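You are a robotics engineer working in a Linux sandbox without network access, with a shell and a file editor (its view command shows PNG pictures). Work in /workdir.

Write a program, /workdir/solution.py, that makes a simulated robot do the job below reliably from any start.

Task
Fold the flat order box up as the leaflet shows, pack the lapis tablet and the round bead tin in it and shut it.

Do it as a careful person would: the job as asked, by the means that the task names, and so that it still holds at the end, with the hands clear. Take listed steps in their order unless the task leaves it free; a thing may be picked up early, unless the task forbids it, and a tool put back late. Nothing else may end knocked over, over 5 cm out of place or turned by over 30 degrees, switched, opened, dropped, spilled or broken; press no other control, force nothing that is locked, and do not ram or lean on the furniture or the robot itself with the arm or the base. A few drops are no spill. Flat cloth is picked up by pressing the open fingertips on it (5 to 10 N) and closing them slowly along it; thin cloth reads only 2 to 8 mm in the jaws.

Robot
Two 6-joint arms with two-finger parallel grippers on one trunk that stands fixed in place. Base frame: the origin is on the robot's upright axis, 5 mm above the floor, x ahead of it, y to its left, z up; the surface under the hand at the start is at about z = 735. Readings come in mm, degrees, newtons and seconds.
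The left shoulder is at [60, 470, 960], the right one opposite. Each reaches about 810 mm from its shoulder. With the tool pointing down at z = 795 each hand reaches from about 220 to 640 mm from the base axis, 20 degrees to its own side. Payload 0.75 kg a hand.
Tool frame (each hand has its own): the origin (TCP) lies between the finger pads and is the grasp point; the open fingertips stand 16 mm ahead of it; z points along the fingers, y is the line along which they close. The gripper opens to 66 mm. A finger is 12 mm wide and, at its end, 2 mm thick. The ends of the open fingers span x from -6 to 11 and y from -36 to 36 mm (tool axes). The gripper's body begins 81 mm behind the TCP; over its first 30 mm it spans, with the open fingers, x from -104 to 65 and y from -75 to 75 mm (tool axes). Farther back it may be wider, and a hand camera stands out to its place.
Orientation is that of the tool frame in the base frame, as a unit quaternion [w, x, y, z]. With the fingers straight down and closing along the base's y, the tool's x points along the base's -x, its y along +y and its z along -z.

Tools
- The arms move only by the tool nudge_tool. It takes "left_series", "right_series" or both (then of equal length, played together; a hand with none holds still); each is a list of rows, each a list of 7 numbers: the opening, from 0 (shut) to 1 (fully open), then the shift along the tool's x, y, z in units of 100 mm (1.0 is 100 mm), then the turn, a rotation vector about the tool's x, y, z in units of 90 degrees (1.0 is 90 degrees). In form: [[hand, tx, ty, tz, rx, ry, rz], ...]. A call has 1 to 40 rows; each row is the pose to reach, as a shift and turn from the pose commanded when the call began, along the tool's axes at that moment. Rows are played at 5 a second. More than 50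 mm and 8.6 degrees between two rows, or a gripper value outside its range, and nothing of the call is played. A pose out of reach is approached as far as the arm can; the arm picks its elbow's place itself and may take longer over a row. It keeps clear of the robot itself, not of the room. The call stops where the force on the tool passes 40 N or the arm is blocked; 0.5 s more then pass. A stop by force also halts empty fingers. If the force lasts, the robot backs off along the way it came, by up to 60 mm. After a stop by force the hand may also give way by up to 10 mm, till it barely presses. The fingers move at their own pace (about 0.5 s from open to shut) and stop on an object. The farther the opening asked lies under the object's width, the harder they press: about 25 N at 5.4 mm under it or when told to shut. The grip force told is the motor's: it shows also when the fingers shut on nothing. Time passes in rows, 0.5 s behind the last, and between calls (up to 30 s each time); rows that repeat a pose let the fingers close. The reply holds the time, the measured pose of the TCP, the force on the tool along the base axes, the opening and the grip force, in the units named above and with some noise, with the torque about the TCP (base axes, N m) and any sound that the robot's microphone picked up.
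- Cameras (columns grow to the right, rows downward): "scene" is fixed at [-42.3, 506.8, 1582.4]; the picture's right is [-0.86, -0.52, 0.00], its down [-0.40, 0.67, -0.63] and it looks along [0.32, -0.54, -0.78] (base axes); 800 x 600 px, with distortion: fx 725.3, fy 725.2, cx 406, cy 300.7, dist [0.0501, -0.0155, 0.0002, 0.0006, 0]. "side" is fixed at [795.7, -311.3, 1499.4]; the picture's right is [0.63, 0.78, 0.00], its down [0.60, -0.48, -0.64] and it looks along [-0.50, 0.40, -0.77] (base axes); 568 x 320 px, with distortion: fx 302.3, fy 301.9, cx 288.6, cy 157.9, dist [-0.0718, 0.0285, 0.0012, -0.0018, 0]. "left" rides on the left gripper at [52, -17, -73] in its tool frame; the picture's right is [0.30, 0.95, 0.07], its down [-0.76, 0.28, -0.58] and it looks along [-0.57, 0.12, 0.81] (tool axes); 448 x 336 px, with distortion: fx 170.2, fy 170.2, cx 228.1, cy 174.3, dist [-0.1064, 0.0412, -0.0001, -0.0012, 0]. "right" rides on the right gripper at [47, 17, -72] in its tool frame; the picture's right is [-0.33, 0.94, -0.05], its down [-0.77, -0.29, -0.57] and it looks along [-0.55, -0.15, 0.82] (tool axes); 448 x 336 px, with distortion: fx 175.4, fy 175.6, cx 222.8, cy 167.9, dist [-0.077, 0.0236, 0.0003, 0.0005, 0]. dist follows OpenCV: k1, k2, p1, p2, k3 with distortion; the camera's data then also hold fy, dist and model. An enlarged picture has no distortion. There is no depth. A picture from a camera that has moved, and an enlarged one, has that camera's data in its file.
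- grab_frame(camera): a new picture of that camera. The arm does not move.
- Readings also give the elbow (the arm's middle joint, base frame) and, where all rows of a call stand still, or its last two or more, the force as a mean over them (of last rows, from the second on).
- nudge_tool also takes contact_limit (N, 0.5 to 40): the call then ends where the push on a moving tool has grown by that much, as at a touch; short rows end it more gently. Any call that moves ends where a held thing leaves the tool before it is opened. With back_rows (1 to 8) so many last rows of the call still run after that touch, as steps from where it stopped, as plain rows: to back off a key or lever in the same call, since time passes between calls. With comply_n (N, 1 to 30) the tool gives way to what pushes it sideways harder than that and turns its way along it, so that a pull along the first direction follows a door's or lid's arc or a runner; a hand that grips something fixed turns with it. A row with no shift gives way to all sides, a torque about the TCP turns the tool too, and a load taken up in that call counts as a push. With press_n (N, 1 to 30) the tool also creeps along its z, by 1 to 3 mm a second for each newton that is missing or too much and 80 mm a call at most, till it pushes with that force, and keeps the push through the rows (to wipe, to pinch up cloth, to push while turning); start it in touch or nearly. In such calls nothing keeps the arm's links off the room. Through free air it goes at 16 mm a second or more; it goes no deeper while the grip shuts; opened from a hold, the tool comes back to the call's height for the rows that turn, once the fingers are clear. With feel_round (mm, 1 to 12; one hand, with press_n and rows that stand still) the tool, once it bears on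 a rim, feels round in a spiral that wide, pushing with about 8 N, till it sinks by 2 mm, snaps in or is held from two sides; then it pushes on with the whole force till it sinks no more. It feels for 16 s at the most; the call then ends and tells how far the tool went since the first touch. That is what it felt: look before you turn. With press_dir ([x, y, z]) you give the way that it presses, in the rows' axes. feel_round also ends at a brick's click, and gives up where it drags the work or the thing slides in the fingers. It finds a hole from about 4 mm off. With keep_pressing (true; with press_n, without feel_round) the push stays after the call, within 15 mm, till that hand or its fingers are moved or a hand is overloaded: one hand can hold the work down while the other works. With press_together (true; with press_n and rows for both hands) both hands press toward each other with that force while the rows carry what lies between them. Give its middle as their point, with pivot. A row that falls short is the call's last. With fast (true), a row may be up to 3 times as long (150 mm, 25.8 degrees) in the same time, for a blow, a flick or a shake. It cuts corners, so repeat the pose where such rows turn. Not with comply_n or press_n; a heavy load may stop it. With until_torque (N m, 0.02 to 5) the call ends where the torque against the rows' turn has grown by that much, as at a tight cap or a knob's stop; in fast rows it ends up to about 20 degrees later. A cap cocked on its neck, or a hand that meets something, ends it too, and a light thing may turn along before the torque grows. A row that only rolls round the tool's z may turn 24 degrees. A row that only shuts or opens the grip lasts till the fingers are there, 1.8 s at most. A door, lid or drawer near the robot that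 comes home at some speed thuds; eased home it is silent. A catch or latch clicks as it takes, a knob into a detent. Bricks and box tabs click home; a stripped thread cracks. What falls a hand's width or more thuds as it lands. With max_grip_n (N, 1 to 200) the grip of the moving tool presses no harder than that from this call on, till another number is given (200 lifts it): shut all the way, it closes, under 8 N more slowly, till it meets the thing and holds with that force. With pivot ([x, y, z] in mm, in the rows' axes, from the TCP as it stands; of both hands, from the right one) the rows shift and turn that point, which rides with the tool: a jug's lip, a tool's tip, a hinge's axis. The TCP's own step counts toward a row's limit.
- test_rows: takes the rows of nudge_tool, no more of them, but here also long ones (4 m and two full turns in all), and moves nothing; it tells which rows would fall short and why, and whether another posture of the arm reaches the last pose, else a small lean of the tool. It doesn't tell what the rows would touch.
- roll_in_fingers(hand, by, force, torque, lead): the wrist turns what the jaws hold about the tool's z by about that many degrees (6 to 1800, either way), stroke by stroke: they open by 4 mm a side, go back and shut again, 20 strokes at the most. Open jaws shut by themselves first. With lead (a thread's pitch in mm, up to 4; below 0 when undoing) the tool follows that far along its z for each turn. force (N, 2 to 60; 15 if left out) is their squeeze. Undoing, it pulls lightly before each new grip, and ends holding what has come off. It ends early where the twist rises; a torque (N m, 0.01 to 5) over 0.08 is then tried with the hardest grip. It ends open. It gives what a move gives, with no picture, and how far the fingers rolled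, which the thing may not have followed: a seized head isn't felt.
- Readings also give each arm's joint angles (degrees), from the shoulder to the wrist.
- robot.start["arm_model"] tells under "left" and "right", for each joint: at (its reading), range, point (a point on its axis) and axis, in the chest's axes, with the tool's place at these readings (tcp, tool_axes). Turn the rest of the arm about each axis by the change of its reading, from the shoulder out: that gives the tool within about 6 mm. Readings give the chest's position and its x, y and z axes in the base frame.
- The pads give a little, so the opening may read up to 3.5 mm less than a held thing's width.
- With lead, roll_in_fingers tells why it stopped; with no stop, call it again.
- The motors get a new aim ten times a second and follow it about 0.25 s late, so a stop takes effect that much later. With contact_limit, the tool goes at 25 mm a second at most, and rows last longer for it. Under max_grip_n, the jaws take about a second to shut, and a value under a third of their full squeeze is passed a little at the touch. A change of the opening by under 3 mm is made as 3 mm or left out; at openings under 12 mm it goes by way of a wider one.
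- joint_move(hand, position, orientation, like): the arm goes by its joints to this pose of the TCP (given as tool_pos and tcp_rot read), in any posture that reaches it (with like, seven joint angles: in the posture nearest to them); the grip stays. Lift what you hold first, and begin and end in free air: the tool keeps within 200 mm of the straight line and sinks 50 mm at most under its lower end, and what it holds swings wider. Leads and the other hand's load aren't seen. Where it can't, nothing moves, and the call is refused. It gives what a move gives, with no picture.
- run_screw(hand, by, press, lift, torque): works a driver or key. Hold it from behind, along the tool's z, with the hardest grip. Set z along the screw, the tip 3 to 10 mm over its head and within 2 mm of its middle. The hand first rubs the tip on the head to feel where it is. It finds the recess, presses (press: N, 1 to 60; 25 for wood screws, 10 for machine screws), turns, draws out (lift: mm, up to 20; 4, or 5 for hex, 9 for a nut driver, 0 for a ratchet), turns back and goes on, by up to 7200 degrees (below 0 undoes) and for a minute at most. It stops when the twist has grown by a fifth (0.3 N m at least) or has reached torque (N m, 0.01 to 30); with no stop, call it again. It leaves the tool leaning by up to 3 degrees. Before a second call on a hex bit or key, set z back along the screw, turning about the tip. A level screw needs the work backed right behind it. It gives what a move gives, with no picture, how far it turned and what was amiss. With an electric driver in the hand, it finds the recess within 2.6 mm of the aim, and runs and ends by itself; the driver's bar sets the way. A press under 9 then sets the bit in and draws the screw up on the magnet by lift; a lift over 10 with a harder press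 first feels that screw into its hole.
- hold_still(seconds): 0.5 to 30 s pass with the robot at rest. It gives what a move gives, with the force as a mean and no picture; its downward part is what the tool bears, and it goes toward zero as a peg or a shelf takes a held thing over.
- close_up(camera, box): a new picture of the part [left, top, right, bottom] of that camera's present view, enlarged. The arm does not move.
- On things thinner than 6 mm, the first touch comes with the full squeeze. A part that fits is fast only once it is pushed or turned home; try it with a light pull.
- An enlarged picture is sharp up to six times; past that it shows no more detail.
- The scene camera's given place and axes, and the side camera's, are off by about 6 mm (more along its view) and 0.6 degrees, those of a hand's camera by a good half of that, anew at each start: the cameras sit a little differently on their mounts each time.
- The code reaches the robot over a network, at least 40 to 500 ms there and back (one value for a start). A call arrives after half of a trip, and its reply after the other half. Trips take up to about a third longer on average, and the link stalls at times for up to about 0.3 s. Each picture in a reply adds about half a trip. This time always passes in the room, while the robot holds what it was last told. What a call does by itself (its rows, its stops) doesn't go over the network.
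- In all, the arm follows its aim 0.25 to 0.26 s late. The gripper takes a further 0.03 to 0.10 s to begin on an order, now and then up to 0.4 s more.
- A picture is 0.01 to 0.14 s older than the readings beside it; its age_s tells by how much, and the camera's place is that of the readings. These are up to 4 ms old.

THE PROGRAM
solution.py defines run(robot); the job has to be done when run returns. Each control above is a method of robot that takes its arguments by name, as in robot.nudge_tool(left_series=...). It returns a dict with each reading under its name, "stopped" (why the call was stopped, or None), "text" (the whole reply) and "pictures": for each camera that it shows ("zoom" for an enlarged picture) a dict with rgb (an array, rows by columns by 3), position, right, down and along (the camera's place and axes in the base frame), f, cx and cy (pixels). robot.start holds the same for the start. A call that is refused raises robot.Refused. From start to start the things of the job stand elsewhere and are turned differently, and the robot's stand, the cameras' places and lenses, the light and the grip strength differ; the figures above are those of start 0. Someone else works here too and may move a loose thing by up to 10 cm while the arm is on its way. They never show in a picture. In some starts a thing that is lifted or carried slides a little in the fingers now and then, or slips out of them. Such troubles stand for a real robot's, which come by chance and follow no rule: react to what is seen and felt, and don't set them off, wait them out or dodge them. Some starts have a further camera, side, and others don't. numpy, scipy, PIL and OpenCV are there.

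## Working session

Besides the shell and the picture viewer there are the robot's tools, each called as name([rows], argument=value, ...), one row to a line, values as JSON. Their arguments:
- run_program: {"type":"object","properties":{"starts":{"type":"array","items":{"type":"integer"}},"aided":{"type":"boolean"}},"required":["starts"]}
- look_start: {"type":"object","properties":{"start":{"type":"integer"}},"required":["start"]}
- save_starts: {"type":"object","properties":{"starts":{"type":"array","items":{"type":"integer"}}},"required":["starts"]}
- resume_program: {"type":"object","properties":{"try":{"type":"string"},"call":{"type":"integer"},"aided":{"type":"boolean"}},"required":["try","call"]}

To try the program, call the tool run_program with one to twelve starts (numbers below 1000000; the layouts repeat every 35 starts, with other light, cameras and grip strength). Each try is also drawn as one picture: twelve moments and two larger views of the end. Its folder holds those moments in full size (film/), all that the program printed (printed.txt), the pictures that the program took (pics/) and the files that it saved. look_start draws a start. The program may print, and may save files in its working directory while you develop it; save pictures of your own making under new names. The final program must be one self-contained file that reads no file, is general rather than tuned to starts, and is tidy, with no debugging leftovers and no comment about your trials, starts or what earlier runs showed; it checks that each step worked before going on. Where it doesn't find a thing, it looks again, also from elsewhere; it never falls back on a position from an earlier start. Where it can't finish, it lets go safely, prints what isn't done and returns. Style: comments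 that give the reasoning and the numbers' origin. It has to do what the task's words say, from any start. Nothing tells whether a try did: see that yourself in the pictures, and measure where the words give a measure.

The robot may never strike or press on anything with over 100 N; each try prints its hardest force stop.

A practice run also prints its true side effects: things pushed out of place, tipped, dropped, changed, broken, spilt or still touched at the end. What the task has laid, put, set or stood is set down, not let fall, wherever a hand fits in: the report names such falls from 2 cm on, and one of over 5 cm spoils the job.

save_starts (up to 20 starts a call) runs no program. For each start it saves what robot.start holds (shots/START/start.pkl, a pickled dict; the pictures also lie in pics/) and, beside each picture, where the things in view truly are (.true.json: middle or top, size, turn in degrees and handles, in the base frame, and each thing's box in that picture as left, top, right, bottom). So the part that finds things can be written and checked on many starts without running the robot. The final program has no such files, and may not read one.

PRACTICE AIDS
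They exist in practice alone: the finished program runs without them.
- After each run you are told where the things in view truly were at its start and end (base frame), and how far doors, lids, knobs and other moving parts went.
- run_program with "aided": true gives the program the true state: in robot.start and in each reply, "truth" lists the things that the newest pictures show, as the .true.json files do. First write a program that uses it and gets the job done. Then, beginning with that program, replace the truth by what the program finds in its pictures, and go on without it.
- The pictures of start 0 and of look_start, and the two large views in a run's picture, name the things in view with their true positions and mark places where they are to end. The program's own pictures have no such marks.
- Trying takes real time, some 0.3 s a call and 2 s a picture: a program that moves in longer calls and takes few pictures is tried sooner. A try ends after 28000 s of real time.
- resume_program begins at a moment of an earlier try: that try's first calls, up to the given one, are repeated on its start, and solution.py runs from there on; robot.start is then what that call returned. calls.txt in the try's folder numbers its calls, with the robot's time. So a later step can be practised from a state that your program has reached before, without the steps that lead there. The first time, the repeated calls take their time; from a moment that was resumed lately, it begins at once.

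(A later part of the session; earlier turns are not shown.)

run_program(starts=[17,0,1,13,2,8], aided=true)

```text
start 17: the program ran to its end; ended at 1536 s after 1192 calls; force stops 0; side effects: none; picture: runs/062_start17/film.png
truly, at the start (base frame, mm): flat order box middle [386.0, -225.0, 747.0], turned -151.0 degrees; lapis tablet middle [599.0, 21.0, 753.0], turned -34.0 degrees; flat order box inside top [387.0, -226.0, 748.0], turned -151.0 degrees; round bead tin middle [411.0, 29.0, 754.0], turned -127.0 degrees; flat order box inner wall middle [312.0, -89.0, 747.0], turned to 0.0 degrees (shut 90.0, open 0.0); flat order box left front ear middle [429.0, -84.0, 747.0], turned to -0.0 degrees (shut 90.0, open 0.0); flat order box wall top middle [325.0, -112.0, 747.0], turned to -0.0 degrees (shut 90.0, open 0.0); flat order box front wall middle [338.0, -136.0, 747.0], turned to -0.0 degrees (shut 90.0, open 0.0); flat order box right back ear middle [342.0, -363.0, 747.0], turned to 0.0 degrees (shut 90.0, open 0.0); flat order box back wall middle [434.0, -313.0, 747.0], turned to -0.0 degrees (shut 90.0, open 0.0); flat order box right side middle [293.0, -276.0, 747.0], turned to -0.0 degrees (shut 90.0, open 0.0); flat order box right lid wing middle [398.0, -445.0, 747.0], turned to 0.0 degrees (shut 90.0, open 0.0); flat order box lid middle [480.0, -397.0, 747.0], turned to 0.0 degrees (shut 90.0, open 0.0); flat order box left back ear middle [527.0, -262.0, 747.0], turned to 0.0 degrees (shut 90.0, open 0.0); flat order box left side middle [479.0, -174.0, 747.0], turned to -0.0 degrees (shut 90.0, open 0.0); flat order box left lid wing middle [565.0, -354.0, 747.0], turned to 0.0 degrees (shut 90.0, open 0.0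)
truly, at the end (base frame, mm): flat order box middle [402.0, 118.0, 747.0], turned -165.0 degrees; lapis tablet middle [374.0, 109.0, 756.0], turned -76.0 degrees; flat order box inside top [403.0, 116.0, 748.0], turned -165.0 degrees; round bead tin middle [315.0, 268.0, 754.0], turned 173.0 degrees; flat order box wall top middle [383.0, 189.0, 795.0], turned to 80.1 degrees (shut 90.0, open 0.0); flat order box right front ear middle [333.0, 175.0, 771.0], turned to 89.6 degrees (shut 90.0, open 0.0); flat order box front wall middle [382.0, 192.0, 771.0], turned to 89.5 degrees (shut 90.0, open 0.0); flat order box inner wall middle [384.0, 185.0, 772.0], turned to 98.9 degrees (shut 90.0, open 0.0); flat order box right side middle [323.0, 97.0, 771.0], turned to 90.1 degrees (shut 90.0, open 0.0); flat order box left side middle [481.0, 139.0, 771.0], turned to 88.7 degrees (shut 90.0, open 0.0); flat order box right back ear middle [369.0, 29.0, 771.0], turned to 82.0 degrees (shut 90.0, open 0.0); flat order box left back ear middle [474.0, 61.0, 771.0], turned to 88.8 degrees (shut 90.0, open 0.0); flat order box lid flap middle [469.0, -134.0, 806.0], turned to 86.4 degrees (shut 90.0, open 0.0); flat order box back wall middle [428.0, 21.0, 752.0], turned to 12.5 degrees (shut 90.0, open 0.0); flat order box right lid wing middle [366.0, -92.0, 786.0], turned to 49.7 degrees (shut 90.0, open 0.0); flat order box lid middle [452.0, -69.0, 772.0], turned to -0.5 degrees (shut 90.0, open 0.0)
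truly, parts that move: flat order box inner wall turns from 90 (shut) to 0 (open) degrees: 0 at the start, 0 to 110.3 on the way, 98.9 at the end; flat order box left front ear turns from 90 (shut) to 0 (open) degrees: -0 at the start, -0 to 164.9 on the way, 89.6 at the end; flat order box wall top turns from 90 (shut) to 0 (open) degrees: -0 at the start, -0 to 96 on the way, 80.1 at the end; flat order box front wall turns from 90 (shut) to 0 (open) degrees: -0 at the start, -0 to 90.6 on the way, 89.5 at the end; flat order box right back ear turns from 90 (shut) to 0 (open) degrees: 0 at the start, -6.3 to 171 on the way, 82 at the end; flat order box back wall turns from 90 (shut) to 0 (open) degrees: -0 at the start, -1.1 to 81.1 on the way, 12.5 at the end; flat order box right side turns from 90 (shut) to 0 (open) degrees: -0 at the start, -0 to 137.5 on the way, 90.1 at the end; flat order box right lid wing turns from 90 (shut) to 0 (open) degrees: 0 at the start, 0 to 101.1 on the way, 49.7 at the end

start 0: the program ran to its end; ended at 366 s after 295 calls; force stops 3, the hardest at 40 N; side effects: none; picture: runs/062_start0/film.png
truly, at the start (base frame, mm): flat order box middle [316.0, 20.0, 737.0], turned 159.0 degrees; lapis tablet middle [358.0, 354.0, 744.0], turned 100.0 degrees; flat order box inside top [316.0, 18.0, 738.0], turned 159.0 degrees; round bead tin middle [243.0, 249.0, 745.0], turned 59.0 degrees; flat order box right side middle [218.0, 58.0, 737.0], turned to 0.0 degrees (shut 90.0, open 0.0); flat order box back wall middle [280.0, -74.0, 737.0], turned to -0.0 degrees (shut 90.0, open 0.0); flat order box front wall middle [353.0, 114.0, 737.0], turned to -0.0 degrees (shut 90.0, open 0.0); flat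 order box right back ear middle [182.0, -35.0, 737.0], turned to 0.0 degrees (shut 90.0, open 0.0); flat order box left side middle [415.0, -19.0, 737.0], turned to -0.0 degrees (shut 90.0, open 0.0); flat order box right front ear middle [255.0, 154.0, 737.0], turned to -0.0 degrees (shut 90.0, open 0.0); flat order box wall top middle [363.0, 139.0, 737.0], turned to -0.0 degrees (shut 90.0, open 0.0); flat order box left back ear middle [378.0, -112.0, 737.0], turned to 0.0 degrees (shut 90.0, open 0.0); flat order box inner wall middle [373.0, 164.0, 737.0], turned to 0.0 degrees (shut 90.0, open 0.0); flat order box left front ear middle [452.0, 77.0, 737.0], turned to -0.0 degrees (shut 90.0, open 0.0); flat order box lid middle [245.0, -163.0, 737.0], turned to 0.0 degrees (shut 90.0, open 0.0); flat order box right lid wing middle [155.0, -131.0, 737.0], turned to 0.0 degrees (shut 90.0, open 0.0)
truly, at the end (base frame, mm): flat order box middle [375.0, 66.0, 737.0], turned 178.0 degrees; lapis tablet middle [358.0, 354.0, 744.0], turned 100.0 degrees; flat order box inside top [375.0, 64.0, 738.0], turned 178.0 degrees; round bead tin middle [450.0, 320.0, 745.0], turned 60.0 degrees; flat order box inner wall middle [380.0, 221.0, 737.0], turned to -0.0 degrees (shut 90.0, open 0.0); flat order box lid flap middle [366.0, -221.0, 737.0], turned to 0.0 degrees (shut 90.0, open 0.0); flat order box wall top middle [379.0, 194.0, 737.0], turned to -0.0 degrees (shut 90.0, open 0.0); flat order box right front ear middle [273.0, 172.0, 737.0], turned to 0.2 degrees (shut 90.0, open 0.0); flat order box front wall middle [378.0, 167.0, 737.0], turned to 0.2 degrees (shut 90.0, open 0.0); flat order box left front ear middle [467.0, 165.0, 760.0], turned to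 -13.3 degrees (shut 90.0, open 0.0); flat order box right lid wing middle [274.0, -130.0, 737.0], turned to 0.0 degrees (shut 90.0, open 0.0); flat order box lid middle [369.0, -130.0, 737.0], turned to 0.1 degrees (shut 90.0, open 0.0); flat order box left lid wing middle [464.0, -136.0, 737.0], turned to 0.0 degrees (shut 90.0, open 0.0); flat order box right side middle [269.0, 69.0, 737.0], turned to 0.4 degrees (shut 90.0, open 0.0); flat order box left side middle [458.0, 64.0, 761.0], turned to 87.1 degrees (shut 90.0, open 0.0); flat order box back wall middle [372.0, -35.0, 737.0], turned to -0.2 degrees (shut 90.0, open 0.0)
truly, parts that move: flat order box right side turns from 90 (shut) to 0 (open) degrees: 0 at the start, 0 to 0.5 on the way, 0.4 at the end; flat order box back wall turns from 90 (shut) to 0 (open) degrees: -0 at the start, -0.3 to 0.3 on the way, -0.2 at the end; flat order box front wall turns from 90 (shut) to 0 (open) degrees: -0 at the start, -0 to 0.2 on the way, 0.2 at the end; flat order box right back ear turns from 90 (shut) to 0 (open) degrees: 0 at the start, 0 to 0.4 on the way, 0.4 at the end; flat order box left side turns from 90 (shut) to 0 (open) degrees: -0 at the start, -0 to 147.1 on the way, 87.1 at the end; flat order box right front ear turns from 90 (shut) to 0 (open) degrees: -0 at the start, -0 to 0.2 on the way, 0.2 at the end; flat order box wall top turns from 90 (shut) to 0 (open) degrees: -0 at the start, -0 to -0 on the way, -0 at the end; flat order box left back ear turns from 90 (shut) to 0 (open) degrees: 0 at the start, -29.5 to 0 on the way, -13.3 at the end

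start 1: the program ran to its end; ended at 104 s after 60 calls; force stops 0; side effects: none; picture: runs/062_start1/film.png
truly, at the start (base frame, mm): flat order box middle [481.0, -258.0, 739.0], turned 162.0 degrees; lapis tablet middle [558.0, -57.0, 746.0], turned -32.0 degrees; flat order box inside top [480.0, -260.0, 740.0], turned 162.0 degrees; round bead tin middle [342.0, 140.0, 746.0], turned 107.0 degrees; flat order box right side middle [380.0, -226.0, 739.0], turned to -0.0 degrees (shut 90.0, open 0.0); flat order box right front ear middle [412.0, -128.0, 739.0], turned to -0.0 degrees (shut 90.0, open 0.0); flat order box right back ear middle [350.0, -321.0, 739.0], turned to 0.0 degrees (shut 90.0, open 0.0); flat order box front wall middle [512.0, -162.0, 739.0], turned to -0.0 degrees (shut 90.0, open 0.0); flat order box back wall middle [450.0, -354.0, 739.0], turned to -0.0 degrees (shut 90.0, open 0.0); flat order box wall top middle [520.0, -136.0, 739.0], turned to -0.0 degrees (shut 90.0, open 0.0); flat order box inner wall middle [528.0, -111.0, 739.0], turned to 0.0 degrees (shut 90.0, open 0.0); flat order box right lid wing middle [329.0, -419.0, 739.0], turned to 0.0 degrees (shut 90.0, open 0.0); flat order box left side middle [581.0, -291.0, 739.0], turned to -0.0 degrees (shut 90.0, open 0.0); flat order box lid middle [421.0, -445.0, 739.0], turned to 0.0 degrees (shut 90.0, open 0.0); flat order box left front ear middle [613.0, -193.0, 739.0], turned to -0.0 degrees (shut 90.0, open 0.0); flat order box left back ear middle [551.0, -386.0, 739.0], turned to 0.0 degrees (shut 90.0, open 0.0)
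truly, at the end (base frame, mm): flat order box middle [481.0, -258.0, 739.0], turned 162.0 degrees; lapis tablet middle [558.0, -57.0, 746.0], turned -32.0 degrees; flat order box inside top [480.0, -260.0, 740.0], turned 162.0 degrees; round bead tin middle [539.0, 248.0, 746.0], turned 107.0 degrees; flat order box right back ear middle [350.0, -321.0, 739.0], turned to 0.0 degrees (shut 90.0, open 0.0); flat order box right lid wing middle [329.0, -419.0, 739.0], turned to 0.0 degrees (shut 90.0, open 0.0); flat order box right side middle [380.0, -226.0, 739.0], turned to -0.0 degrees (shut 90.0, open 0.0); flat order box back wall middle [450.0, -354.0, 739.0], turned to -0.0 degrees (shut 90.0, open 0.0); flat order box lid middle [421.0, -445.0, 739.0], turned to 0.0 degrees (shut 90.0, open 0.0); flat order box lid flap middle [393.0, -532.0, 739.0], turned to 0.0 degrees (shut 90.0, open 0.0); flat order box right front ear middle [412.0, -128.0, 739.0], turned to -0.0 degrees (shut 90.0, open 0.0); flat order box left lid wing middle [510.0, -477.0, 739.0], turned to 0.0 degrees (shut 90.0, open 0.0); flat order box left back ear middle [551.0, -386.0, 739.0], turned to 0.0 degrees (shut 90.0, open 0.0); flat order box front wall middle [512.0, -162.0, 739.0], turned to -0.0 degrees (shut 90.0, open 0.0); flat order box left side middle [581.0, -291.0, 739.0], turned to -0.0 degrees (shut 90.0, open 0.0); flat order box wall top middle [520.0, -136.0, 739.0], turned to -0.0 degrees (shut 90.0, open 0.0)
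truly, parts that move: flat order box right side turns from 90 (shut) to 0 (open) degrees: -0 at the start, -0 to -0 on the way, -0 at the end; flat order box right front ear turns from 90 (shut) to 0 (open) degrees: -0 at the start, -0 to -0 on the way, -0 at the end; flat order box right back ear turns from 90 (shut) to 0 (open) degrees: 0 at the start, 0 to 0 on the way, 0 at the end; flat order box front wall turns from 90 (shut) to 0 (open) degrees: -0 at the start, -0 to -0 on the way, -0 at the end; flat order box back wall turns from 90 (shut) to 0 (open) degrees: -0 at the start, -0 to -0 on the way, -0 at the end; flat order box wall top turns from 90 (shut) to 0 (open) degrees: -0 at the start, -0 to -0 on the way, -0 at the end; flat order box inner wall turns from 90 (shut) to 0 (open) degrees: 0 at the start, 0 to 0 on the way, 0 at the end; flat order box right lid wing turns from 90 (shut) to 0 (open) degrees: 0 at the start, 0 to 0 on the way, 0 at the end

start 13: the program ran to its end; ended at 891 s after 686 calls; force stops 0; side effects: none; picture: runs/062_start13/film.png
truly, at the start (base frame, mm): flat order box middle [329.0, -47.0, 734.0], turned 134.0 degrees; lapis tablet middle [371.0, 180.0, 742.0], turned 76.0 degrees; flat order box inside top [327.0, -48.0, 736.0], turned 134.0 degrees; round bead tin middle [245.0, 172.0, 742.0], turned -162.0 degrees; flat order box left side middle [402.0, -124.0, 734.0], turned to -0.0 degrees (shut 90.0, open 0.0); flat order box back wall middle [256.0, -117.0, 734.0], turned to -0.0 degrees (shut 90.0, open 0.0); flat order box left back ear middle [329.0, -193.0, 734.0], turned to 0.0 degrees (shut 90.0, open 0.0); flat order box front wall middle [401.0, 22.0, 734.0],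 turned to -0.0 degrees (shut 90.0, open 0.0); flat order box left front ear middle [476.0, -53.0, 734.0], turned to -0.0 degrees (shut 90.0, open 0.0); flat order box right side middle [256.0, 29.0, 734.0], turned to 0.0 degrees (shut 90.0, open 0.0); flat order box wall top middle [421.0, 41.0, 734.0], turned to -0.0 degrees (shut 90.0, open 0.0); flat order box right back ear middle [183.0, -40.0, 734.0], turned to 0.0 degrees (shut 90.0, open 0.0); flat order box lid middle [187.0, -183.0, 734.0], turned to -0.0 degrees (shut 90.0, open 0.0); flat order box left lid wing middle [250.0, -254.0, 734.0], turned to 0.0 degrees (shut 90.0, open 0.0); flat order box inner wall middle [441.0, 60.0, 734.0], turned to 0.0 degrees (shut 90.0, open 0.0); flat order box right front ear middle [330.0, 100.0, 734.0], turned to -0.0 degrees (shut 90.0, open 0.0)
truly, at the end (base frame, mm): flat order box middle [382.0, 116.0, 734.0], turned -170.0 degrees; lapis tablet middle [355.0, 108.0, 745.0], turned 100.0 degrees; flat order box inside top [383.0, 115.0, 736.0], turned -170.0 degrees; round bead tin middle [419.0, 117.0, 745.0], turned -152.0 degrees; flat order box wall top middle [370.0, 189.0, 783.0], turned to 79.6 degrees (shut 90.0, open 0.0); flat order box front wall middle [369.0, 192.0, 758.0], turned to 89.5 degrees (shut 90.0, open 0.0); flat order box right front ear middle [318.0, 180.0, 759.0], turned to 89.6 degrees (shut 90.0, open 0.0); flat order box lid flap middle [371.0, 181.0, 764.0], turned to 90.0 degrees (shut 90.0, open 0.0); flat order box inner wall middle [370.0, 185.0, 760.0], turned to 99.4 degrees (shut 90.0, open 0.0); flat order box left front ear middle [422.0, 198.0, 759.0], turned to 89.6 degrees (shut 90.0, open 0.0); flat order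 box lid middle [383.0, 111.0, 783.0], turned to 90.1 degrees (shut 90.0, open 0.0); flat order box right lid wing middle [306.0, 101.0, 764.0], turned to 87.6 degrees (shut 90.0, open 0.0); flat order box right side middle [302.0, 102.0, 758.0], turned to 89.1 degrees (shut 90.0, open 0.0); flat order box left lid wing middle [459.0, 127.0, 764.0], turned to 87.6 degrees (shut 90.0, open 0.0); flat order box left side middle [463.0, 130.0, 758.0], turned to 89.1 degrees (shut 90.0, open 0.0); flat order box right back ear middle [341.0, 35.0, 759.0], turned to 89.5 degrees (shut 90.0, open 0.0)
truly, parts that move: flat order box left side turns from 90 (shut) to 0 (open) degrees: -0 at the start, -0 to 143.1 on the way, 89.1 at the end; flat order box back wall turns from 90 (shut) to 0 (open) degrees: -0 at the start, -1.2 to 90.5 on the way, 89.5 at the end; flat order box left back ear turns from 90 (shut) to 0 (open) degrees: 0 at the start, -19.5 to 172 on the way, 89.4 at the end; flat order box front wall turns from 90 (shut) to 0 (open) degrees: -0 at the start, -0 to 90 on the way, 89.5 at the end; flat order box left front ear turns from 90 (shut) to 0 (open) degrees: -0 at the start, -19.5 to 165.2 on the way, 89.6 at the end; flat order box right side turns from 90 (shut) to 0 (open) degrees: 0 at the start, 0 to 139.9 on the way, 89.1 at the end; flat order box wall top turns from 90 (shut) to 0 (open) degrees: -0 at the start, -0 to 97.2 on the way, 79.6 at the end; flat order box right back ear turns from 90 (shut) to 0 (open) degrees: 0 at the start, -11.1 to 170.4 on the way, 89.5 at the end

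start 2: the program ran to its end; ended at 315 s after 248 calls; force stops 3, the hardest at 42 N; side effects: order box is still touched; picture: runs/062_start2/film.png
truly, at the start (base frame, mm): flat order box middle [454.0, 14.0, 742.0], turned -178.0 degrees; lapis tablet middle [308.0, 241.0, 749.0], turned -86.0 degrees; flat order box inside top [454.0, 12.0, 743.0], turned -178.0 degrees; round bead tin middle [436.0, 270.0, 749.0], turned -162.0 degrees; flat order box right side middle [348.0, 11.0, 742.0], turned to -0.0 degrees (shut 90.0, open 0.0); flat order box right back ear middle [352.0, -90.0, 742.0], turned to 0.0 degrees (shut 90.0, open 0.0); flat order box right front ear middle [345.0, 113.0, 742.0], turned to -0.0 degrees (shut 90.0, open 0.0); flat order box inner wall middle [449.0, 169.0, 742.0], turned to 0.0 degrees (shut 90.0, open 0.0); flat order box back wall middle [457.0, -87.0, 742.0], turned to -0.0 degrees (shut 90.0, open 0.0); flat order box right lid wing middle [365.0, -188.0, 742.0], turned to 0.0 degrees (shut 90.0, open 0.0); flat order box front wall middle [451.0, 115.0, 742.0], turned to -0.0 degrees (shut 90.0, open 0.0); flat order box wall top middle [450.0, 142.0, 742.0], turned to -0.0 degrees (shut 90.0, open 0.0); flat order box lid middle [460.0, -182.0, 742.0], turned to 0.0 degrees (shut 90.0, open 0.0); flat order box left side middle [560.0, 17.0, 742.0], turned to -0.0 degrees (shut 90.0, open 0.0); flat order box left front ear middle [556.0, 119.0, 742.0], turned to -0.0 degrees (shut 90.0, open 0.0); flat order box left back ear middle [562.0, -83.0, 742.0], turned to 0.0 degrees (shut 90.0, open 0.0)
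truly, at the end (base frame, mm): flat order box middle [378.0, 305.0, 760.0], turned 89.0 degrees; flat order box inside top [376.0, 305.0, 761.0], turned 89.0 degrees; round bead tin middle [403.0, 325.0, 749.0], turned -162.0 degrees; flat order box back wall middle [277.0, 307.0, 758.0], turned to 1.0 degrees (shut 90.0, open 0.0); flat order box left side middle [376.0, 200.0, 761.0], turned to 5.4 degrees (shut 90.0, open 0.0); flat order box left back ear middle [276.0, 201.0, 759.0], turned to -0.2 degrees (shut 90.0, open 0.0); flat order box right side middle [379.0, 411.0, 760.0], turned to -0.0 degrees (shut 90.0, open 0.0); flat order box right back ear middle [279.0, 412.0, 759.0], turned to 0.6 degrees (shut 90.0, open 0.0); flat order box front wall middle [479.0, 304.0, 760.0], turned to -1.4 degrees (shut 90.0, open 0.0); flat order box lid middle [182.0, 308.0, 757.0], turned to -1.3 degrees (shut 90.0, open 0.0); flat order box left front ear middle [479.0, 199.0, 762.0], turned to -0.6 degrees (shut 90.0, open 0.0); flat order box left lid wing middle [177.0, 213.0, 756.0], turned to 0.6 degrees (shut 90.0, open 0.0); flat order box wall top middle [506.0, 304.0, 760.0], turned to -0.3 degrees (shut 90.0, open 0.0); flat order box right front ear middle [482.0, 410.0, 762.0], turned to -0.3 degrees (shut 90.0, open 0.0); flat order box right lid wing middle [180.0, 403.0, 758.0], turned to 0.6 degrees (shut 90.0, open 0.0); flat order box inner wall middle [533.0, 303.0, 760.0], turned to -0.2 degrees (shut 90.0, open 0.0)
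truly, parts that move: flat order box right side turns from 90 (shut) to 0 (open) degrees: -0 at the start, -0 to 0.1 on the way, -0 at the end; flat order box right back ear turns from 90 (shut) to 0 (open) degrees: 0 at the start, 0 to 0.8 on the way, 0.6 at the end; flat order box right front ear turns from 90 (shut) to 0 (open) degrees: -0 at the start, -0.3 to -0 on the way, -0.3 at the end; flat order box inner wall turns from 90 (shut) to 0 (open) degrees: 0 at the start, -0.2 to 0 on the way, -0.2 at the end; flat order box back wall turns from 90 (shut) to 0 (open) degrees: -0 at the start, -1.7 to 3.9 on the way, 1 at the end; flat order box right lid wing turns from 90 (shut) to 0 (open) degrees: 0 at the start, 0 to 1.2 on the way, 0.6 at the end; flat order box front wall turns from 90 (shut) to 0 (open) degrees: -0 at the start, -1.6 to 0.1 on the way, -1.4 at the end; flat order box wall top turns from 90 (shut) to 0 (open) degrees: -0 at the start, -0.3 to -0 on the way, -0.3 at the end

start 8: the program ran to its end; ended at 146 s after 68 calls; force stops 0; side effects: none; picture: runs/062_start8/film.png
truly, at the start (base frame, mm): flat order box middle [305.0, -256.0, 740.0], turned 176.0 degrees; lapis tablet middle [366.0, 41.0, 747.0], turned -147.0 degrees; flat order box inside top [305.0, -258.0, 742.0], turned 176.0 degrees; round bead tin middle [520.0, 28.0, 748.0], turned 175.0 degrees; flat order box back wall middle [298.0, -357.0, 740.0], turned to -0.0 degrees (shut 90.0, open 0.0); flat order box lid middle [292.0, -452.0, 740.0], turned to 0.0 degrees (shut 90.0, open 0.0); flat order box left back ear middle [403.0, -363.0, 740.0], turned to 0.0 degrees (shut 90.0, open 0.0); flat order box left lid wing middle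 [387.0, -462.0, 740.0], turned to 0.0 degrees (shut 90.0, open 0.0); order box leaflet middle [531.0, -321.0, 872.0], turned -97.0 degrees; flat order box right back ear middle [193.0, -349.0, 740.0], turned to 0.0 degrees (shut 90.0, open 0.0); flat order box right lid wing middle [196.0, -449.0, 740.0], turned to 0.0 degrees (shut 90.0, open 0.0); flat order box inner wall middle [315.0, -101.0, 740.0], turned to 0.0 degrees (shut 90.0, open 0.0); flat order box left side middle [410.0, -263.0, 740.0], turned to -0.0 degrees (shut 90.0, open 0.0); flat order box lid flap middle [285.0, -543.0, 740.0], turned to 0.0 degrees (shut 90.0, open 0.0); flat order box wall top middle [314.0, -128.0, 740.0], turned to -0.0 degrees (shut 90.0, open 0.0); flat order box right side middle [199.0, -249.0, 740.0], turned to -0.0 degrees (shut 90.0, open 0.0)
truly, at the end (base frame, mm): flat order box middle [305.0, -256.0, 740.0], turned 176.0 degrees; lapis tablet middle [366.0, 41.0, 747.0], turned -147.0 degrees; flat order box inside top [305.0, -258.0, 742.0], turned 176.0 degrees; round bead tin middle [256.0, 295.0, 748.0], turned 25.0 degrees; flat order box back wall middle [298.0, -357.0, 740.0], turned to -0.0 degrees (shut 90.0, open 0.0); flat order box left back ear middle [403.0, -363.0, 740.0], turned to 0.0 degrees (shut 90.0, open 0.0); flat order box lid middle [292.0, -452.0, 740.0], turned to 0.0 degrees (shut 90.0, open 0.0); flat order box left side middle [410.0, -263.0, 740.0], turned to -0.0 degrees (shut 90.0, open 0.0); flat order box right back ear middle [193.0, -349.0, 740.0], turned to 0.0 degrees (shut 90.0, open 0.0); flat order box left lid wing middle [387.0, -462.0, 740.0], turned to 0.0 degrees (shut 90.0, open 0.0); order box leaflet middle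 [531.0, -321.0, 872.0], turned -97.0 degrees; flat order box right side middle [199.0, -249.0, 740.0], turned to -0.0 degrees (shut 90.0, open 0.0); flat order box right lid wing middle [196.0, -449.0, 740.0], turned to 0.0 degrees (shut 90.0, open 0.0); flat order box front wall middle [312.0, -156.0, 740.0], turned to -0.0 degrees (shut 90.0, open 0.0); flat order box lid flap middle [285.0, -543.0, 740.0], turned to 0.0 degrees (shut 90.0, open 0.0); flat order box left front ear middle [417.0, -161.0, 740.0], turned to -0.0 degrees (shut 90.0, open 0.0)
truly, parts that move: flat order box back wall turns from 90 (shut) to 0 (open) degrees: -0 at the start, -0 to -0 on the way, -0 at the end; flat order box lid turns from 90 (shut) to 0 (open) degrees: 0 at the start, 0 to 0 on the way, 0 at the end; flat order box left back ear turns from 90 (shut) to 0 (open) degrees: 0 at the start, 0 to 0 on the way, 0 at the end; flat order box left lid wing turns from 90 (shut) to 0 (open) degrees: 0 at the start, 0 to 0 on the way, 0 at the end; flat order box right back ear turns from 90 (shut) to 0 (open) degrees: 0 at the start, 0 to 0 on the way, 0 at the end; flat order box right lid wing turns from 90 (shut) to 0 (open) degrees: 0 at the start, 0 to 0 on the way, 0 at the end; flat order box inner wall turns from 90 (shut) to 0 (open) degrees: 0 at the start, 0 to 0 on the way, 0 at the end; flat order box left side turns from 90 (shut) to 0 (open) degrees: -0 at the start, -0 to -0 on the way, -0 at the end
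```

```bash
cd /workdir; for s in 17 0 1 13 2 8; do echo "== $s"; cut -c1-330 runs/062_start$s/out.txt; done
```

```text
== 17
40 survey: cal[-7 -2 0]z-2 tab[0 2]2 tin[1 1] True0f0f2120043122022 cal[-4 -3 0]z1 tab[-2 4]2 tin[1 1] 
110 -: tin[-1 2] no tin tin[-1 4] tin[2 4] tin[2 3] tab[-1 0]1 rake tab[0 0]1 tab[0 1]2 
176 Ls: Ls79 to[374 -158]30 True0f0f21201432110222111010 cal[-4 -2 0]z2 m80/79 
207 Rs: Rs81 m81/81 
235 Rb: Rb88 m93/88 
268 Lb: Lb90 m93/90 
315 Rf: Rf87 to[414 10]-0 m84/87 
346 Lf: Lf87 m88/87 
 # 393 heard: click, click
402 F: Rs89 Ls89 Rf90 Lf90 F90 T80 I99 
436 Bk: Bk9 Lid-3 m9/9 
471 Lw FAILED: Rs92 Rb84 Bk3 Lid-0 m-3/0 
483 Lw FAILED: m-3/0 
506 look err [0.5 5.3 0.1]
509 Lw: Bk15 Lw55 m57/55 e5
557 Rw: Bk11 Rw50 to[391 113]0 m50/50 e4
587 Fl: Fl86 m90/86 e4
packing: the tin keeps getting away
755 packing FAILED: to[402 116]15 tab[0 0]2 tab[1 1]0 no tin no tin no tin tin[1 1] no tin tin[1 1] no tin no tin no tin tin[1 1] no tin no tin no tin tin[1 1] no tin no tin no tin tin[1 1] no tin tin[1 1] no tin tin[1 1] no tin tab[1 0]0 tin[1 1] e3
packing: the tin keeps getting away
862 packing FAILED: no tin tin[1 1] no tin tin[1 3] no tin no tin no tin tin[1 1] no tin tin[1 1] no tin tin[1 3] no tin tin[1 1] no tin no tin no tin tin[1 1] no tin tab[0 0]0 tin[1 1] 
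packing: the tin keeps getting away
989 packing FAILED: no tin no tin no tin tin[1 1] no tin tin[1 1] no tin tin[1 1] no tin no tin no tin tin[1 1] no tin no tin no tin tin[1 1] no tin tin[1 1] no tin tin[1 1] no tin tab[0 0]0 no tin no tin tin[1 1] 
packing: the tin keeps getting away
1116 packing FAILED: no tin no tin no tin tin[1 1] no tin tin[1 1] no tin no tin no tin tin[1 1] no tin tin[1 1] no tin tin[1 1] no tin tin[1 1] no tin no tin no tin tin[1 1] no tin tab[0 0]0 no tin no tin tin[1 1] 
packing: the tin keeps getting away
1192 TROUBLE the packing does not come right: no tin tin[1 1] no tin tin[1 1] no tin tin[1 1] no tin tin[1 1] no tin tin[1 1] no tin tin[1 1] no tin tin[1 1] no tin 
end 1535 s cpu 139
== 0
42 survey: cal[1 1 0]z-2 tab[0 2]0 tin[2 1] True0f0f1111131122211011 cal[1 4 0]z-1 tab[-1 0]0 tin[1 -2] 
63 -: tin[0 -1] tin[-2 1] 
 # 80 stopped in row 14 (left hand): the force on the tool passed its limit at 40 N (the readings are from after the stop); the commande
far side: a hand was stopped
94 Ls FAILED: m-3/1 
 # 110 stopped in row 16 (left hand): the force on the tool passed its limit at 40 N (the readings are from after the stop); the commande
far side: a hand was stopped
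124 Ls FAILED: m-2/1 
 # 138 stopped in row 21 (left hand): the force on the tool passed its limit at 40 N (the readings are from after the stop); the commande
far side: a hand was stopped
156 Ls FAILED: Ls34 m32/34 
185 Ls: Ls87 Lf-13 Lb-13 m88/87 
near side: the left hand has no way through
265 Rs FAILED: to[359 60]-7 to[368 65]-5 to[374 69]-3 to[377 70]-1 m-3/0 
near side: the left hand has no way through
275 Rs FAILED: m-3/0 
near side: the left hand has no way through
285 Rs FAILED: m-3/0 
near side: the left hand has no way through
295 Rs FAILED: m-3/0 
near side: the left hand has no way through
295 TROUBLE the near side does not come right: 
end 363 s cpu 56
== 1
42 survey: cal[5 1 0]z-2 tab[-2 0]0 tin[0 3] True0f0f213011201120 cal[3 2 0]z1 tab[0 0]0 tin[-3 3] 
60 TROUBLE there is no room to put the tablet aside: tin[-2 1] tin[-1 3] 
end 104 s cpu 29
== 13
42 survey: cal[-1 1 0]z-2 tab[-1 1]0 tin[-2 1] True0f0f111220212010111 cal[-2 1 0]z-1 tab[0 0]0 tin[-1 1] 
79 -: tin[0 0] tin[-1 1] tab[0 0]0 tab[-2 2]0 
110 Ls: Ls85 Lf-7 Lb-7 m87/85 
159 Rs: Rs83 to[390 -5]-14 m81/83 
193 Rb: Rb86 m88/86 
228 Lb: Lb88 m87/88 
260 Rf: Rf82 m81/82 
288 Lf: Lf83 m84/83 
348 F FAILED: Lb84 F50 T40 I59 !T80/30 
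354 F FAILED: 
 # 401 heard: click, click
409 F: Rs89 Ls89 Rf90 Lf90 F90 T80 I100 to[386 10]-0 !T55/80 
445 Bk: Lb88 Bk9 Lid-3 !T55/80 !T56/80 !T56/80 m8/9 
479 Lw: Rs92 Rb82 Bk5 Lid-0 Lw45 !T56/80 m45/45 
530 Rw: Rw48 !T55/80 !T55/80 to[408 135]0 !T55/80 !T55/80 !T55/80 m50/48 
564 Fl: Bk8 Fl87 !T55/80 !T55/80 !T55/80 m90/87 
634 packing: !T55/80 !T55/80 to[388 116]15 !T55/80 tab[-1 1]0 tab[-1 1]-1 !T55/80 tin[-1 2] tin[-2 2] tab[-1 1]-1 tin[-2 2] 
684 Lid: Rb90 Bk90 Lid90 Rw88 Lw88 Fl90 !T55/80 !T55/80 !T55/80 m88/86,88/86 !T55/80 
end 891 s cpu 70
== 2
40 survey: cal[3 3 0]z-3 tab[0 1]2 tin[0 2] True0f0f023202322111011 cal[1 0 0]z-1 tab[-1 2]2 tin[1 3] 
81 -: tin[1 2] tin[1 2] tab[0 0]-2 tab[1 1]-1 
 # 136 stopped in row 15 (left hand): the force on the tool passed its limit at 40 N (the readings are from after the stop); the commande
far side: a hand was stopped
150 Ls FAILED: to[391 -33]3 True0f0f123312323110011101111011 cal[1 -1 0]z-0 m0/1 
 # 170 stopped in row 16 (left hand): the force on the tool passed its limit at 40 N (the readings are from after the stop); the commande
far side: a hand was stopped
184 Ls FAILED: m0/1 
214 Ls FAILED: Ls6 m0/6 
LOOK FAILED
225 look err [357.3 -65 79.9]
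229 Ls FAILED: Bk4 Lid3 m44/6 e363
233 look err [-20.5 -16.5 13.2]
far side: the box has moved
243 Ls FAILED: Bk-2 Lid-2 m21/5 e26
 # 248 stopped in row 2 (left hand): the force on the tool passed its limit at 42 N (the readings are from after the stop); the commanded
far side: the left hand met something
248 TROUBLE the far side does not come right: Bk1 e5
end 315 s cpu 46
== 8
46 survey: cal[-2 -1 0]z-1 tab[1 2]-1 tin[4 -1] True0f0f21100031101 cal[-1 -1 0]z0 tab[1 2]-1 tin[2 0] 
68 TROUBLE there is no room to put the tablet aside: tin[3 4] tin[1 4] 
end 146 s cpu 39
```

View /workdir/runs/062_start2/film.png

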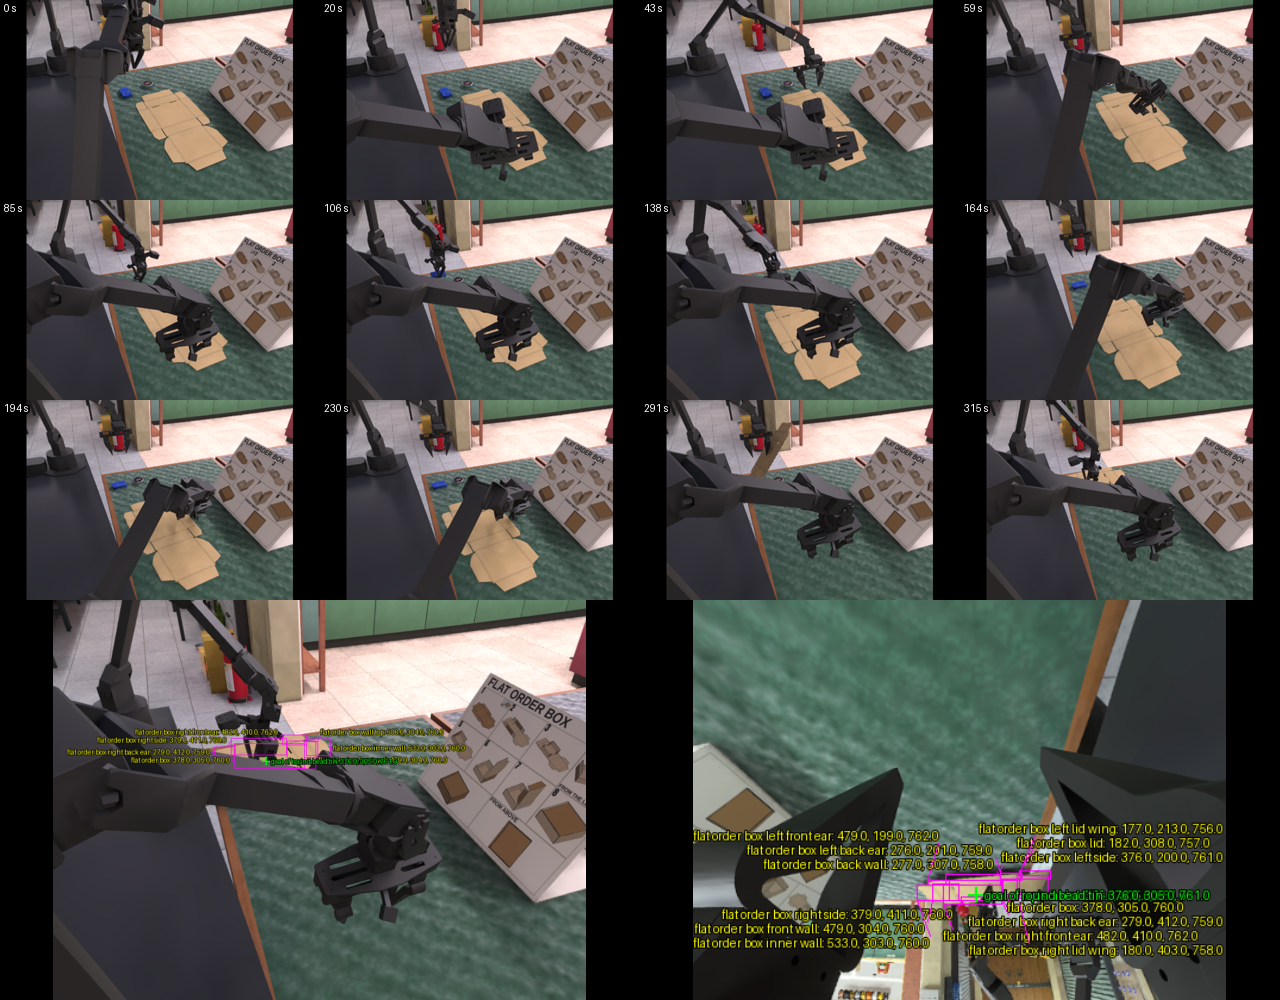

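```bash
cd /workdir && cat lg.py; cat rec.py; python3 lg.py 062_start2 128 140; python3 lg.py 062_start2 196 226
```

```text
import pickle,sys,glob,numpy as np
d=sorted(glob.glob('runs/'+sys.argv[1]+'*'))[-1]
for e in pickle.load(open(d+'/log.pkl','rb')):
    if int(sys.argv[2])<=e['n']<=int(sys.argv[3]) and 'left_tool_pos' in e: print(e['n'],round(e['time_s']),*[f"{h[0]}{np.round(e[h+'_tool_pos']).astype(int).tolist()}F{np.round(e[h+'_wrist_force']).astype(int).tolist()}w{e[h+'_grip_width']:.0f}".replace(' ','') for h in('left','right') if len(sys.argv)<5 or h[0] in sys.argv[4]])
# offline access to the look records of a run
import glob,pickle,sys,os
os.chdir('/workdir')
exec(''.join(open(f).read() for f in sorted(glob.glob('src/[1-9]*.py')))+open('src/dev.py').read().split('import builtins')[0]+open('src/dev2.py').read())
def records(run,kinds=None,lo=0,hi=9999):
    d=sorted(glob.glob('runs/'+run+'*'))[-1] if not os.path.isdir('runs/'+run) else 'runs/'+run
    R,total=pickle.load(open(d+'/rec.pkl','rb')); pics=sorted(glob.glob(d+'/pics/*.png'),key=lambda p:int(os.path.basename(p).split('_')[0]))[-total:]
    for b in R:
        kind,args,views,prior,truth,T,seen,C=loads(b)
        if (kinds and kind not in kinds) or not views or not lo<=views[-1].n<=hi: continue
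        for v in views: v.file=pics[v.k-1]; v.raw=cv2.imread(v.file); v.rgb=cv2.GaussianBlur(v.raw[...,::-1].astype(np.float32),(0,0),.7)+8; assert (v.size==v.raw.shape[1::-1]).all()
        yield kind,args,views,prior,truth,T,C
def draw(v,boxes,w=480):
    k=w/v.size[0]; im=cv2.resize(v.raw,None,fx=k,fy=k,interpolation=cv2.INTER_AREA if k<1 else cv2.INTER_CUBIC)
    for b,c in zip(boxes,((0,0,255),(0,255,0),(255,0,0))):
        for f in b.faces()[1::2]: cv2.polylines(im,[np.int32((v.pixels(np.vstack([np.linspace(p,q,6) for p,q in zip(f,np.roll(f,-1,0))]))+.5)*k*16-8)],True,c,1,cv2.LINE_AA,4)
    cv2.putText(im,str(v.n),(3,15),0,.5,(0,255,255),1); return im
def sheet(ims,cols):
    h=max(i.shape[0] for i in ims); w=max(i.shape[1] for i in ims); h=min(h,w); ims=[np.pad(i[:h],((0,h-i[:h].shape[0]),(0,w-i.shape[1]),(0,0))) for i in ims]; ims+=[ims[0]*0]*(-len(ims)%cols)
    cv2.imwrite('tmp/m.jpg',np.vstack([np.hstack(ims[i:i+cols]) for i in range(0,len(ims),cols)]))
if __name__=='__main__':
    a=sys.argv; sheet([draw(v,[t or p] if len(a)>6 else [],int(a[5])) for k,_,V,p,t,*_ in records(a[1],None,int(a[2]),int(a[3])) for v in V],int(a[4]))
131 181 l[370,-39,757]F[-1,0,24]w0 r[497,-49,773]F[-8,-6,2]w66
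132 182 l[370,-39,757]F[0,0,26]w0 r[498,-50,776]F[11,8,-3]w66
133 182 l[370,-39,757]F[0,-1,25]w0 r[496,-50,774]F[-6,-4,2]w66
134 183 l[370,-39,757]F[0,-1,26]w0 r[496,-49,772]F[-2,-2,2]w66
135 184 l[370,-39,757]F[0,0,25]w0 r[498,-52,773]F[6,4,-4]w66
136 188 l[367,-40,758]F[-1,1,1]w0 r[486,-51,767]F[0,1,0]w66
137 189 l[367,-39,789]F[3,-5,-4]w0 r[486,-51,767]F[2,1,-1]w66
138 193 l[319,342,917]F[5,-2,-2]w66 r[486,-51,767]F[1,0,0]w66
139 194 l[321,342,926]F[1,-2,-4]w66 r[486,-51,767]F[1,0,0]w66
140 195 l[321,342,927]F[0,0,-4]w66 r[485,-53,799]F[4,1,-3]w66
198 255 l[356,-37,751]F[-1,2,24]w0 r[481,-52,774]F[-8,-6,2]w66
199 255 l[356,-37,751]F[-2,2,23]w0 r[480,-53,771]F[1,1,1]w66
200 256 l[356,-37,751]F[-1,2,23]w0 r[481,-55,772]F[-9,-5,2]w66
201 257 l[356,-37,751]F[-1,2,23]w0 r[484,-53,774]F[-1,-1,2]w66
202 258 l[356,-37,752]F[-1,1,23]w0 r[480,-54,771]F[1,1,2]w66
203 263 l[351,-38,751]F[-3,2,24]w0 r[429,-34,784]F[8,6,-4]w66
204 264 l[351,-38,751]F[-4,3,24]w0 r[484,-53,775]F[-9,-5,2]w66
205 266 l[351,-38,751]F[-2,2,24]w0 r[463,-47,790]F[8,6,-3]w54
206 275 l[352,-38,751]F[-3,1,24]w0 r[408,-54,782]F[6,5,-2]w20
207 278 l[352,-38,751]F[-3,0,24]w0 r[408,-54,782]F[7,4,-3]w20
208 280 l[352,-38,751]F[-3,2,23]w0 r[461,-53,838]F[0,0,-4]w50
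215 285 l[352,-38,751]F[-3,3,25]w0 r[322,-338,925]F[5,2,-1]w66
216 287 l[357,-38,818]F[4,-5,-4]w0 r[320,-339,925]F[5,3,-1]w66
217 291 l[321,341,915]F[5,-1,-2]w66 r[320,-339,925]F[4,2,-1]w66
```

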